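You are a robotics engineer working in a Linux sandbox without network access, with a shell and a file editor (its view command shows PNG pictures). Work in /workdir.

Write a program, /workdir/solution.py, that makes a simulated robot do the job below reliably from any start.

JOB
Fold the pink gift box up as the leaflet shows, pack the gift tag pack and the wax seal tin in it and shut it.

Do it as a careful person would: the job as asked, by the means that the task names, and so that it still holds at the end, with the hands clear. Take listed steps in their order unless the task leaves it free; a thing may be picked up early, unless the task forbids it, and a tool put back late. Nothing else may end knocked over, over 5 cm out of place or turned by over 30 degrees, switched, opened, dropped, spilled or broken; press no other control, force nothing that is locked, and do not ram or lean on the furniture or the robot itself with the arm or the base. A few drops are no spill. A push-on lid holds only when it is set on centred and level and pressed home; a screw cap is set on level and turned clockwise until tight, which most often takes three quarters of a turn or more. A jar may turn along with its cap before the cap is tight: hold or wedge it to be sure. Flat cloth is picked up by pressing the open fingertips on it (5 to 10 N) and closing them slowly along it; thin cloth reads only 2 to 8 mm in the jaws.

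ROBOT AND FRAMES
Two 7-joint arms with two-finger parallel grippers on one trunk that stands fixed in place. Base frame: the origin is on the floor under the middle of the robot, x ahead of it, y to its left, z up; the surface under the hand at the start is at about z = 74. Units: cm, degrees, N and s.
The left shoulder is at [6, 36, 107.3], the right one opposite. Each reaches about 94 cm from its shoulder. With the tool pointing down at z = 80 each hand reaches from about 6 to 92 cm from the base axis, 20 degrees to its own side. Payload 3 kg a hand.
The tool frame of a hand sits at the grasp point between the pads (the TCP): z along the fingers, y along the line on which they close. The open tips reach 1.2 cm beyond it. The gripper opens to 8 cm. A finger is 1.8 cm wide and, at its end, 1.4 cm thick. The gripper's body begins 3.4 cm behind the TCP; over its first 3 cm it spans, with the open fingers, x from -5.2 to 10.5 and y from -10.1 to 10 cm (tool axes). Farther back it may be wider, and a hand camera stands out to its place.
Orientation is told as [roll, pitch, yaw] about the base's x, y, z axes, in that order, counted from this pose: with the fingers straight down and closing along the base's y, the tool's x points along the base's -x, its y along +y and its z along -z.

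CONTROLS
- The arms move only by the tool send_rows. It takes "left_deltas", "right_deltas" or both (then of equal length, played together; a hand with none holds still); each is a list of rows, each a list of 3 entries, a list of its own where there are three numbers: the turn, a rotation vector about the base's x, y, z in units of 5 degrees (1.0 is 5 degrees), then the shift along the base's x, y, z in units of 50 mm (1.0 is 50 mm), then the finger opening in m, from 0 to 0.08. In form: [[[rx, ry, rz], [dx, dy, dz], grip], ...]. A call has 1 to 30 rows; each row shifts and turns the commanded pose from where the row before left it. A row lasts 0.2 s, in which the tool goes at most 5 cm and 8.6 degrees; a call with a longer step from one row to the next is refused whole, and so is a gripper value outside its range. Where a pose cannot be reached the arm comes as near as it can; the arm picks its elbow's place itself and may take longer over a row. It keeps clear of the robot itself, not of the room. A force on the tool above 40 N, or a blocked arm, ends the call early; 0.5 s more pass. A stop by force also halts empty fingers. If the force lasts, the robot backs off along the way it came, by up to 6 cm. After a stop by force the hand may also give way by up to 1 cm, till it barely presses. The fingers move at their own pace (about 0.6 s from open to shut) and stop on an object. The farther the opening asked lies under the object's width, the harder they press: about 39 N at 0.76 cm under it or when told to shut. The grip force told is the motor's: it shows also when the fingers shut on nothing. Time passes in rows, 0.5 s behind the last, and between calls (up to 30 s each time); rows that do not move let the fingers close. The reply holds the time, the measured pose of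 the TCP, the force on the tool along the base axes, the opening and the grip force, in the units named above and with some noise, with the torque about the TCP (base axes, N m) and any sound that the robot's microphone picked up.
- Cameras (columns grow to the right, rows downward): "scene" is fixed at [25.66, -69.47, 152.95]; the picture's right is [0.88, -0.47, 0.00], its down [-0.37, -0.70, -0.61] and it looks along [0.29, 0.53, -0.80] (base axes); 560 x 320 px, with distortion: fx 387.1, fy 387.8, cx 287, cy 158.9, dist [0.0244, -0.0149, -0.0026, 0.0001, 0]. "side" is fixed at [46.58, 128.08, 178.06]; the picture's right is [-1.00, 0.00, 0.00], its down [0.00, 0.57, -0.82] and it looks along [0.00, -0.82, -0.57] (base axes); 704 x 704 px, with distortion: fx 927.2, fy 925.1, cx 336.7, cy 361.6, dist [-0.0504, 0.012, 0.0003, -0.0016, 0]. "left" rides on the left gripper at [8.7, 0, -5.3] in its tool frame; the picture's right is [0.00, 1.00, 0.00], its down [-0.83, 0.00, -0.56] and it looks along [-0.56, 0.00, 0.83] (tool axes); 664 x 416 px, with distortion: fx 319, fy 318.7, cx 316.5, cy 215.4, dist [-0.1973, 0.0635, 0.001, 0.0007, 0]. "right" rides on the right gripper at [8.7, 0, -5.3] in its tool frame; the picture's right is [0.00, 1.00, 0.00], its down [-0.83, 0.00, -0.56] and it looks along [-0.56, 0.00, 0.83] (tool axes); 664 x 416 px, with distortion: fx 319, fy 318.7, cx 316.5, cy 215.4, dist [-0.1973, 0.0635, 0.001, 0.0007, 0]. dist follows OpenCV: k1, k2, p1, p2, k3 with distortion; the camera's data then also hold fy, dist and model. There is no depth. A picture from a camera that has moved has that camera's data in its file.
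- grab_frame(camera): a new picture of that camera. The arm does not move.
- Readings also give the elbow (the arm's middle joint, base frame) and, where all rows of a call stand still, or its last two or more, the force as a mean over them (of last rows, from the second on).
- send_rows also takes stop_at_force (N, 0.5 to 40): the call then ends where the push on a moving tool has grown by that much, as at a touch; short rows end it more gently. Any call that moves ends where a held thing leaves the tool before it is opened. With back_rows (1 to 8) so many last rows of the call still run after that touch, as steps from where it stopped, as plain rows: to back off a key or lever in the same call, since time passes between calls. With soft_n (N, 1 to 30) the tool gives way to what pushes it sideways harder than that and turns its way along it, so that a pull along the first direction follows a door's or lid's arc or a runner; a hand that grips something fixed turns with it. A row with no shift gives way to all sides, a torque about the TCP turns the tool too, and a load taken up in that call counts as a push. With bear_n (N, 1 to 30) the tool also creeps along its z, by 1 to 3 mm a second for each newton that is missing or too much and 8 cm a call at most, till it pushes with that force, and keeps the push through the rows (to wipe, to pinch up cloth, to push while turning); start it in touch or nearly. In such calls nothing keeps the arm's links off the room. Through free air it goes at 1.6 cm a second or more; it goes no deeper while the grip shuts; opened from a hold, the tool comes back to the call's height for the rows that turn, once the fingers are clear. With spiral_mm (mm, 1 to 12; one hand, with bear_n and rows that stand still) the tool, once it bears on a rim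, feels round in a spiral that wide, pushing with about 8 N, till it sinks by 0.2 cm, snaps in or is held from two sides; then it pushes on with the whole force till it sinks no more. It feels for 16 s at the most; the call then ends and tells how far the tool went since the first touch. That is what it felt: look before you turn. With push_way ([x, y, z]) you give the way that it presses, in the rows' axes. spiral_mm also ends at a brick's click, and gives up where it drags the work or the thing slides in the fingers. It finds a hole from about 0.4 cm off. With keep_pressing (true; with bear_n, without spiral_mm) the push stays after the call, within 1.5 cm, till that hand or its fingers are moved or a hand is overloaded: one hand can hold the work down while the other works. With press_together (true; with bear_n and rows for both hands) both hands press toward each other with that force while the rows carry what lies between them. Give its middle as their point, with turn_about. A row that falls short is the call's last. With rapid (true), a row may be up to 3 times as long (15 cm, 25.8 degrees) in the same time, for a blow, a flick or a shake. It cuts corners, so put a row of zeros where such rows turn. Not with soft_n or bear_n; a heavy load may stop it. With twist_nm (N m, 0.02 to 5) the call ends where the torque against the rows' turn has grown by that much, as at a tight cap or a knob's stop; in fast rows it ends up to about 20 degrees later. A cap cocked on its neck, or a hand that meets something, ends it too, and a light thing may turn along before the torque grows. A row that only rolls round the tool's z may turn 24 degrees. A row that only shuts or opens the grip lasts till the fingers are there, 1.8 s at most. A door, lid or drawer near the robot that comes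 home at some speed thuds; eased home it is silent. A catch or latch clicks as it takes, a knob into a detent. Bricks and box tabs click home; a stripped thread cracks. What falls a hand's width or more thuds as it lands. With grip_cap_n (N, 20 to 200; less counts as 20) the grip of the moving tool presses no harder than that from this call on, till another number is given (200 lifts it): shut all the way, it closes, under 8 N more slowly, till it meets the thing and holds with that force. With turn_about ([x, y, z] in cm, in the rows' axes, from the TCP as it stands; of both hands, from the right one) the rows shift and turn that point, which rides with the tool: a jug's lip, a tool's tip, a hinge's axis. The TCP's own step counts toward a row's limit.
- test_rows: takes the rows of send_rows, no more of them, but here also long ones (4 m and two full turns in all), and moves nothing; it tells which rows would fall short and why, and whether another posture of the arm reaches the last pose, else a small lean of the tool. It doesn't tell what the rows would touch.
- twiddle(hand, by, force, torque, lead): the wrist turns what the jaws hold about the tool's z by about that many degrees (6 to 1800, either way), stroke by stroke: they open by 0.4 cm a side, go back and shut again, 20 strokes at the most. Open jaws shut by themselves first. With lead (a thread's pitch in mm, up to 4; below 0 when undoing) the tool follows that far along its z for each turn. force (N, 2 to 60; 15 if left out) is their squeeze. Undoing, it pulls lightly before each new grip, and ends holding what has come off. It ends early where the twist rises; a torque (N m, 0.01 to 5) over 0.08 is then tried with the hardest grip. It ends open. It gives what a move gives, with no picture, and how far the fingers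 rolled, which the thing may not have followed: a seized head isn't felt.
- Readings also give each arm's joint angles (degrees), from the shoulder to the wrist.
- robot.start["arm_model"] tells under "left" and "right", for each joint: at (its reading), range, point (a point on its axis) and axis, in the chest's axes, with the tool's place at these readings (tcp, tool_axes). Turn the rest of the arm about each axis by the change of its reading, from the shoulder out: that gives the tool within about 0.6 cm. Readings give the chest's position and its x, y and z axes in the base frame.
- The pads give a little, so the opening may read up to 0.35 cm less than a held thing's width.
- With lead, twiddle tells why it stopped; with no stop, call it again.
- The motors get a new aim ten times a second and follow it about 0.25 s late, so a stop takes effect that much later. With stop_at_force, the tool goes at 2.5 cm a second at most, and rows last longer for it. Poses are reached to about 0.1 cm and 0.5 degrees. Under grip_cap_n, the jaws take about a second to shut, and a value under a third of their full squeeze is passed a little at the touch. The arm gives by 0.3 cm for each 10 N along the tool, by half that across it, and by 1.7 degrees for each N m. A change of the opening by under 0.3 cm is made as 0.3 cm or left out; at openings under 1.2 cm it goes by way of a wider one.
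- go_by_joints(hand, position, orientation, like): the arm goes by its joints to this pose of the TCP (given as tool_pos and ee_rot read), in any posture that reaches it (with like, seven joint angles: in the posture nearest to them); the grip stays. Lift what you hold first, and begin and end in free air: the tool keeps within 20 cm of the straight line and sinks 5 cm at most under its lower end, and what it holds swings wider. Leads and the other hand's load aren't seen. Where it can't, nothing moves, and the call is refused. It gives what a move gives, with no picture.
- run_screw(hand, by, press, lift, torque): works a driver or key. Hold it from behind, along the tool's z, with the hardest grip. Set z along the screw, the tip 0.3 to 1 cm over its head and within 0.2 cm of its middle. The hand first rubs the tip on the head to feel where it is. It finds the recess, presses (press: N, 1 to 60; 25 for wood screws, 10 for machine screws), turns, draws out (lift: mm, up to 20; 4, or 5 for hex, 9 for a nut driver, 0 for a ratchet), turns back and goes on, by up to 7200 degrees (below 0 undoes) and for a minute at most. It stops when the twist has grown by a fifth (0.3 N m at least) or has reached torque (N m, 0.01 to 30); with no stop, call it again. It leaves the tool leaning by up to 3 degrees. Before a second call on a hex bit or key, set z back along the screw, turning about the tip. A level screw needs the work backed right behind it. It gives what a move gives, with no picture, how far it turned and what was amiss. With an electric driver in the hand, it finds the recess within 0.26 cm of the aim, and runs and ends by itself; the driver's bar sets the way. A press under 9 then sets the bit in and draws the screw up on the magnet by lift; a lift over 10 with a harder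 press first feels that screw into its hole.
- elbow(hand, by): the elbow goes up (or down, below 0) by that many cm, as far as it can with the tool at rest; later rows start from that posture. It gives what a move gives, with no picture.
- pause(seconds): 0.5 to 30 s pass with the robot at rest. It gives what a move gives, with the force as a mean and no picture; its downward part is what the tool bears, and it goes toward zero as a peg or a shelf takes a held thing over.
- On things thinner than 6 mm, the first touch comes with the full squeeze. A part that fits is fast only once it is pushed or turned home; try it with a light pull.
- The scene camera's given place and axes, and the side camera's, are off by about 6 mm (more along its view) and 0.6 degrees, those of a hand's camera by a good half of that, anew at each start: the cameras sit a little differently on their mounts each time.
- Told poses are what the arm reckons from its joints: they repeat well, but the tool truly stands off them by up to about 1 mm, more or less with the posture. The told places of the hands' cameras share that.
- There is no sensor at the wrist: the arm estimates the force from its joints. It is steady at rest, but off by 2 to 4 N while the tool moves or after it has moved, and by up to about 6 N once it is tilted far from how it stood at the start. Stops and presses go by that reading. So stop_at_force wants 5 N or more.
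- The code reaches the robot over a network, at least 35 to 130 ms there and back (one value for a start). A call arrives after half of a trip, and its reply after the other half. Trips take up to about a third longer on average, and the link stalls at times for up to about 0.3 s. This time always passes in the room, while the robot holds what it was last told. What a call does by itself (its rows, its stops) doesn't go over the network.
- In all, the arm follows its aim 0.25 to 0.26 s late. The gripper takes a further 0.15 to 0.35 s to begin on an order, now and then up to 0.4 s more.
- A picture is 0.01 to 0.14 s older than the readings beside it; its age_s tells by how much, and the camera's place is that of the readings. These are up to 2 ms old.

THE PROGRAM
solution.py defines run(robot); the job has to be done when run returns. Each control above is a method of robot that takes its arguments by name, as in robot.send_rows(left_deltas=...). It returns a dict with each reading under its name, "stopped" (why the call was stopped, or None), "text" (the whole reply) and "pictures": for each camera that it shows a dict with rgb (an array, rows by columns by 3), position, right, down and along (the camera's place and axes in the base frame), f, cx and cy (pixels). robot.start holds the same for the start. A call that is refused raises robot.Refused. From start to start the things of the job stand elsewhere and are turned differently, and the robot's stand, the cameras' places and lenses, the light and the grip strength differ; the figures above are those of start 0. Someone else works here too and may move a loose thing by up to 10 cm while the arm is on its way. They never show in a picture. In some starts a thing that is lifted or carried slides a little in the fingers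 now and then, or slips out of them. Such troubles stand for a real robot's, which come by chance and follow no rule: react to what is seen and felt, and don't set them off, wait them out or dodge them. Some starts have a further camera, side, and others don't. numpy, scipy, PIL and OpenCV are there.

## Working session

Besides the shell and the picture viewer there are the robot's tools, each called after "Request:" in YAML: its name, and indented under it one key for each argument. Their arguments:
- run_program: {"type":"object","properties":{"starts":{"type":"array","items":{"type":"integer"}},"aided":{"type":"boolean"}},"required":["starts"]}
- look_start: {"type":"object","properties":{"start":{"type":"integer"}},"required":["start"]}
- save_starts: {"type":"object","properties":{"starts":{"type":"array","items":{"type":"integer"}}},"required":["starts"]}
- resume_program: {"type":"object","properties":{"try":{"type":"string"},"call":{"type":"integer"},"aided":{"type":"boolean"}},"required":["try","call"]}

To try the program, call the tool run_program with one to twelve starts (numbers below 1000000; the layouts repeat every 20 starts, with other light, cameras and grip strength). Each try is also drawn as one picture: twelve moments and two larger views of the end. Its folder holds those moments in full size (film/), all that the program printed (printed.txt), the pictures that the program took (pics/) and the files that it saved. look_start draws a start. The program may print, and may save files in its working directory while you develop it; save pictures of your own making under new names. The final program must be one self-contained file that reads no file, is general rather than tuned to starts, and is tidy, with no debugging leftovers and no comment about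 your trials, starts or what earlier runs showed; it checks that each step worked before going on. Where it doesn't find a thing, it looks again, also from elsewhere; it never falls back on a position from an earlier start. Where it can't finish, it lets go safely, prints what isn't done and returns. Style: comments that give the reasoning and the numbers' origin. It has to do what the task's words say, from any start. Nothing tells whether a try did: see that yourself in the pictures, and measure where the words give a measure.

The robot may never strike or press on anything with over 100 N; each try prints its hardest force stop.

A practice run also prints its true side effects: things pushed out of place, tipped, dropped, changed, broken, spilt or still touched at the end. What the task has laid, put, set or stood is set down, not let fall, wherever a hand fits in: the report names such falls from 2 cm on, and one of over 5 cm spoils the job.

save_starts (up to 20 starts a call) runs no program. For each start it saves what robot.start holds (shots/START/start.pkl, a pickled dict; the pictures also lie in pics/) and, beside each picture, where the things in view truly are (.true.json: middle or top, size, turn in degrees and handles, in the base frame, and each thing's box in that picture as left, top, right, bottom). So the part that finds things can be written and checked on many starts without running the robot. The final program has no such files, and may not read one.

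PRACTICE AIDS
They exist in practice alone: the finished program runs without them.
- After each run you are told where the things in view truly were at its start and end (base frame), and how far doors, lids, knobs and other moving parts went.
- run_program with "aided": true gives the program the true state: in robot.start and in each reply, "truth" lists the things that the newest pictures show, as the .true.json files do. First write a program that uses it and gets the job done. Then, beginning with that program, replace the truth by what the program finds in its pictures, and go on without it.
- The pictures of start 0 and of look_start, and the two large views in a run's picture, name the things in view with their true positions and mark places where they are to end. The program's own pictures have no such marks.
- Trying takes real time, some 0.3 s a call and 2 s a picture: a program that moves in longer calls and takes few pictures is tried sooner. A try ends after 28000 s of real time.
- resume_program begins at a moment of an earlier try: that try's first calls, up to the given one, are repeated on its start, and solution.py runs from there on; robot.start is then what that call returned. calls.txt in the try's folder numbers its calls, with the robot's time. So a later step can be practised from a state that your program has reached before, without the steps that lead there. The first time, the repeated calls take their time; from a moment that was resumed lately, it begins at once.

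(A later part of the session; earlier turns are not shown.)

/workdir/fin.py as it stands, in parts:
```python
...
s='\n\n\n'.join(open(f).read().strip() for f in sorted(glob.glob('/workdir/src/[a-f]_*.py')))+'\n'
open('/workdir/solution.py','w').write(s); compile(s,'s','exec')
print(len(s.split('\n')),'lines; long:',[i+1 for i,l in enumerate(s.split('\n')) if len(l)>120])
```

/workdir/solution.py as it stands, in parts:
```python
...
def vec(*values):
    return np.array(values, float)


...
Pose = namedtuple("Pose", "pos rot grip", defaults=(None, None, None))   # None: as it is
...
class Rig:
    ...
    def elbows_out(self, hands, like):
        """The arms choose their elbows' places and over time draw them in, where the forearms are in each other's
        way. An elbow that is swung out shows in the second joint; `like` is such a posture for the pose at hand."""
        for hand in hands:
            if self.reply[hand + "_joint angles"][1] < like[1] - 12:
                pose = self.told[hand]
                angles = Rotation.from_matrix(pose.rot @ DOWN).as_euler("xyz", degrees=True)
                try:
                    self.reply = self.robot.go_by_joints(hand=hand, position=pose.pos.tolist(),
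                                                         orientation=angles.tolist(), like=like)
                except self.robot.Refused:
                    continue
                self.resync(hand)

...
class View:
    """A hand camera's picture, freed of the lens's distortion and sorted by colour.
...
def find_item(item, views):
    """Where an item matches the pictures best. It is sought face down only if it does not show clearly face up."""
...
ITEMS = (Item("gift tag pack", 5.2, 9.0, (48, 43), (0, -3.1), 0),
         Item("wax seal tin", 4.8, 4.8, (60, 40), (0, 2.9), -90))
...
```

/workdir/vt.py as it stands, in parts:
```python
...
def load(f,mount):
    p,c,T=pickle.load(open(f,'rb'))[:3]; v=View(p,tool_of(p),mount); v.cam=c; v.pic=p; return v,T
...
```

View /workdir/tmp/o.png

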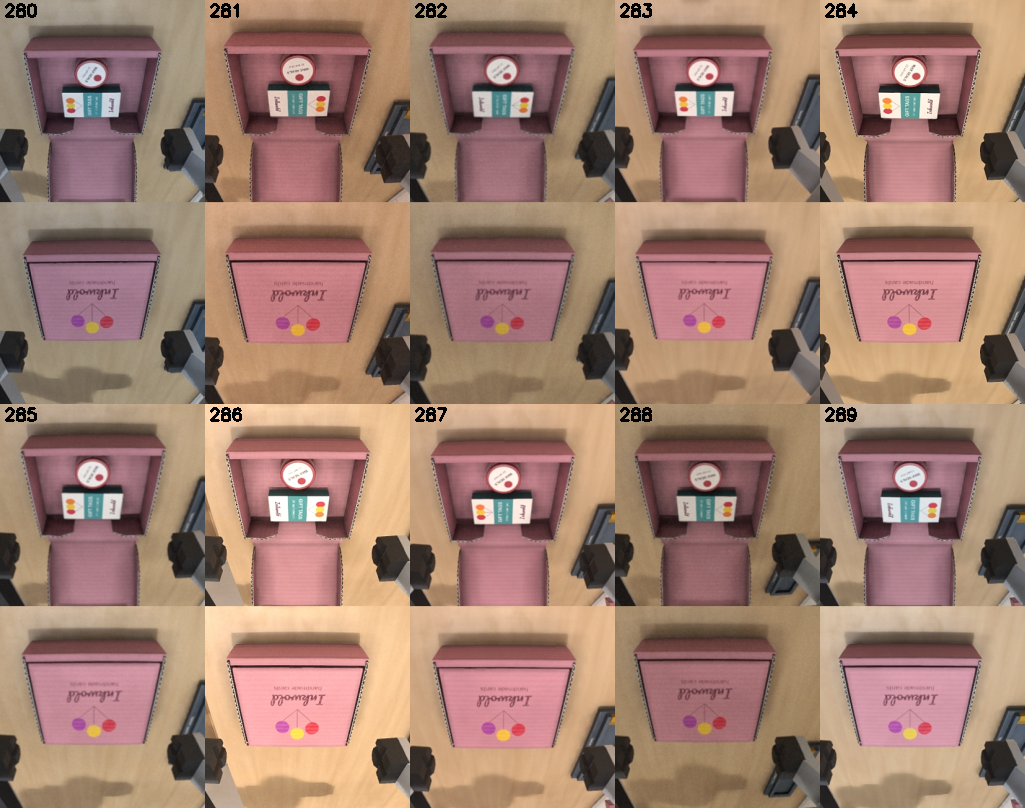

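```bash
cd /workdir && python - <<'E'
import json,glob,cv2
exec(open('solution.py').read())
def mk(run,n):
    pic=json.load(open(f'runs/{run}/pics/{n:03d}_left.json')); pic['rgb']=cv2.imread(f'runs/{run}/pics/{n:03d}_left.png')[...,::-1]
    ax=np.array([pic[k] for k in('right','down','along')]); L=np.array([[0,1,0],[-.83,0,-.56],[-.56,0,.83]]); R=ax.T@L
    return View(pic,Pose(vec(*pic['position'])-R@vec(8.7,0,-5.3),R,8),np.zeros(6))
for run,i,ns in (('135_start275',0,(358,369,372)),('135_start277',0,(376,387,390)),('135_start278',0,(367,379,382)),('136_start280',1,(38,48,51)),('136_start281',1,(39,48,52)),('136_start284',0,(22,29,33)),('136_start288',1,(390,398,402))):
    try:
        print(run,[(n,round(float(m.score),2),m.place and (round(float(m.place.x),1),round(float(m.place.y),1),m.place.yaw)) for n in ns for m in [find_item(ITEMS[i],[mk(run,n)])]])
    except Exception as e: print(run,repr(e))
E
```

```text
135_start275 [(358, 0.83, (48.0, 43.0, 0)), (369, 0.76, (43.4, 45.2, 0)), (372, 0.83, (43.4, 45.2, 0))]
135_start277 [(376, 0.82, (48.0, 43.0, 0)), (387, 0.84, (50.3, 50.0, 0)), (390, 0.81, (50.3, 50.0, 0))]
135_start278 [(367, 0.75, (47.9, 43.0, 0)), (379, 0.74, (48.5, 51.1, 0)), (382, 0.67, (48.5, 51.2, 176))]
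136_start280 [(38, 0.82, (53.0, 13.3, 0)), (48, 0.84, (52.1, 7.9, 0)), (51, 0.82, (51.9, 7.6, 0))]
136_start281 [(39, 0.9, (52.4, 9.1, 0)), (48, 0.86, (46.5, 11.2, 0)), (52, 0.89, (46.7, 11.2, 0))]
136_start284 [(22, 0.79, (36.9, 15.4, 68)), (29, 0.82, (43.5, 18.2, 60)), (33, 0.79, (43.5, 18.2, 60))]
136_start288 [(390, 0.89, (59.4, 39.8, 0)), (398, 0.91, (54.0, 33.4, 0)), (402, 0.89, (54.2, 33.5, 0))]
```

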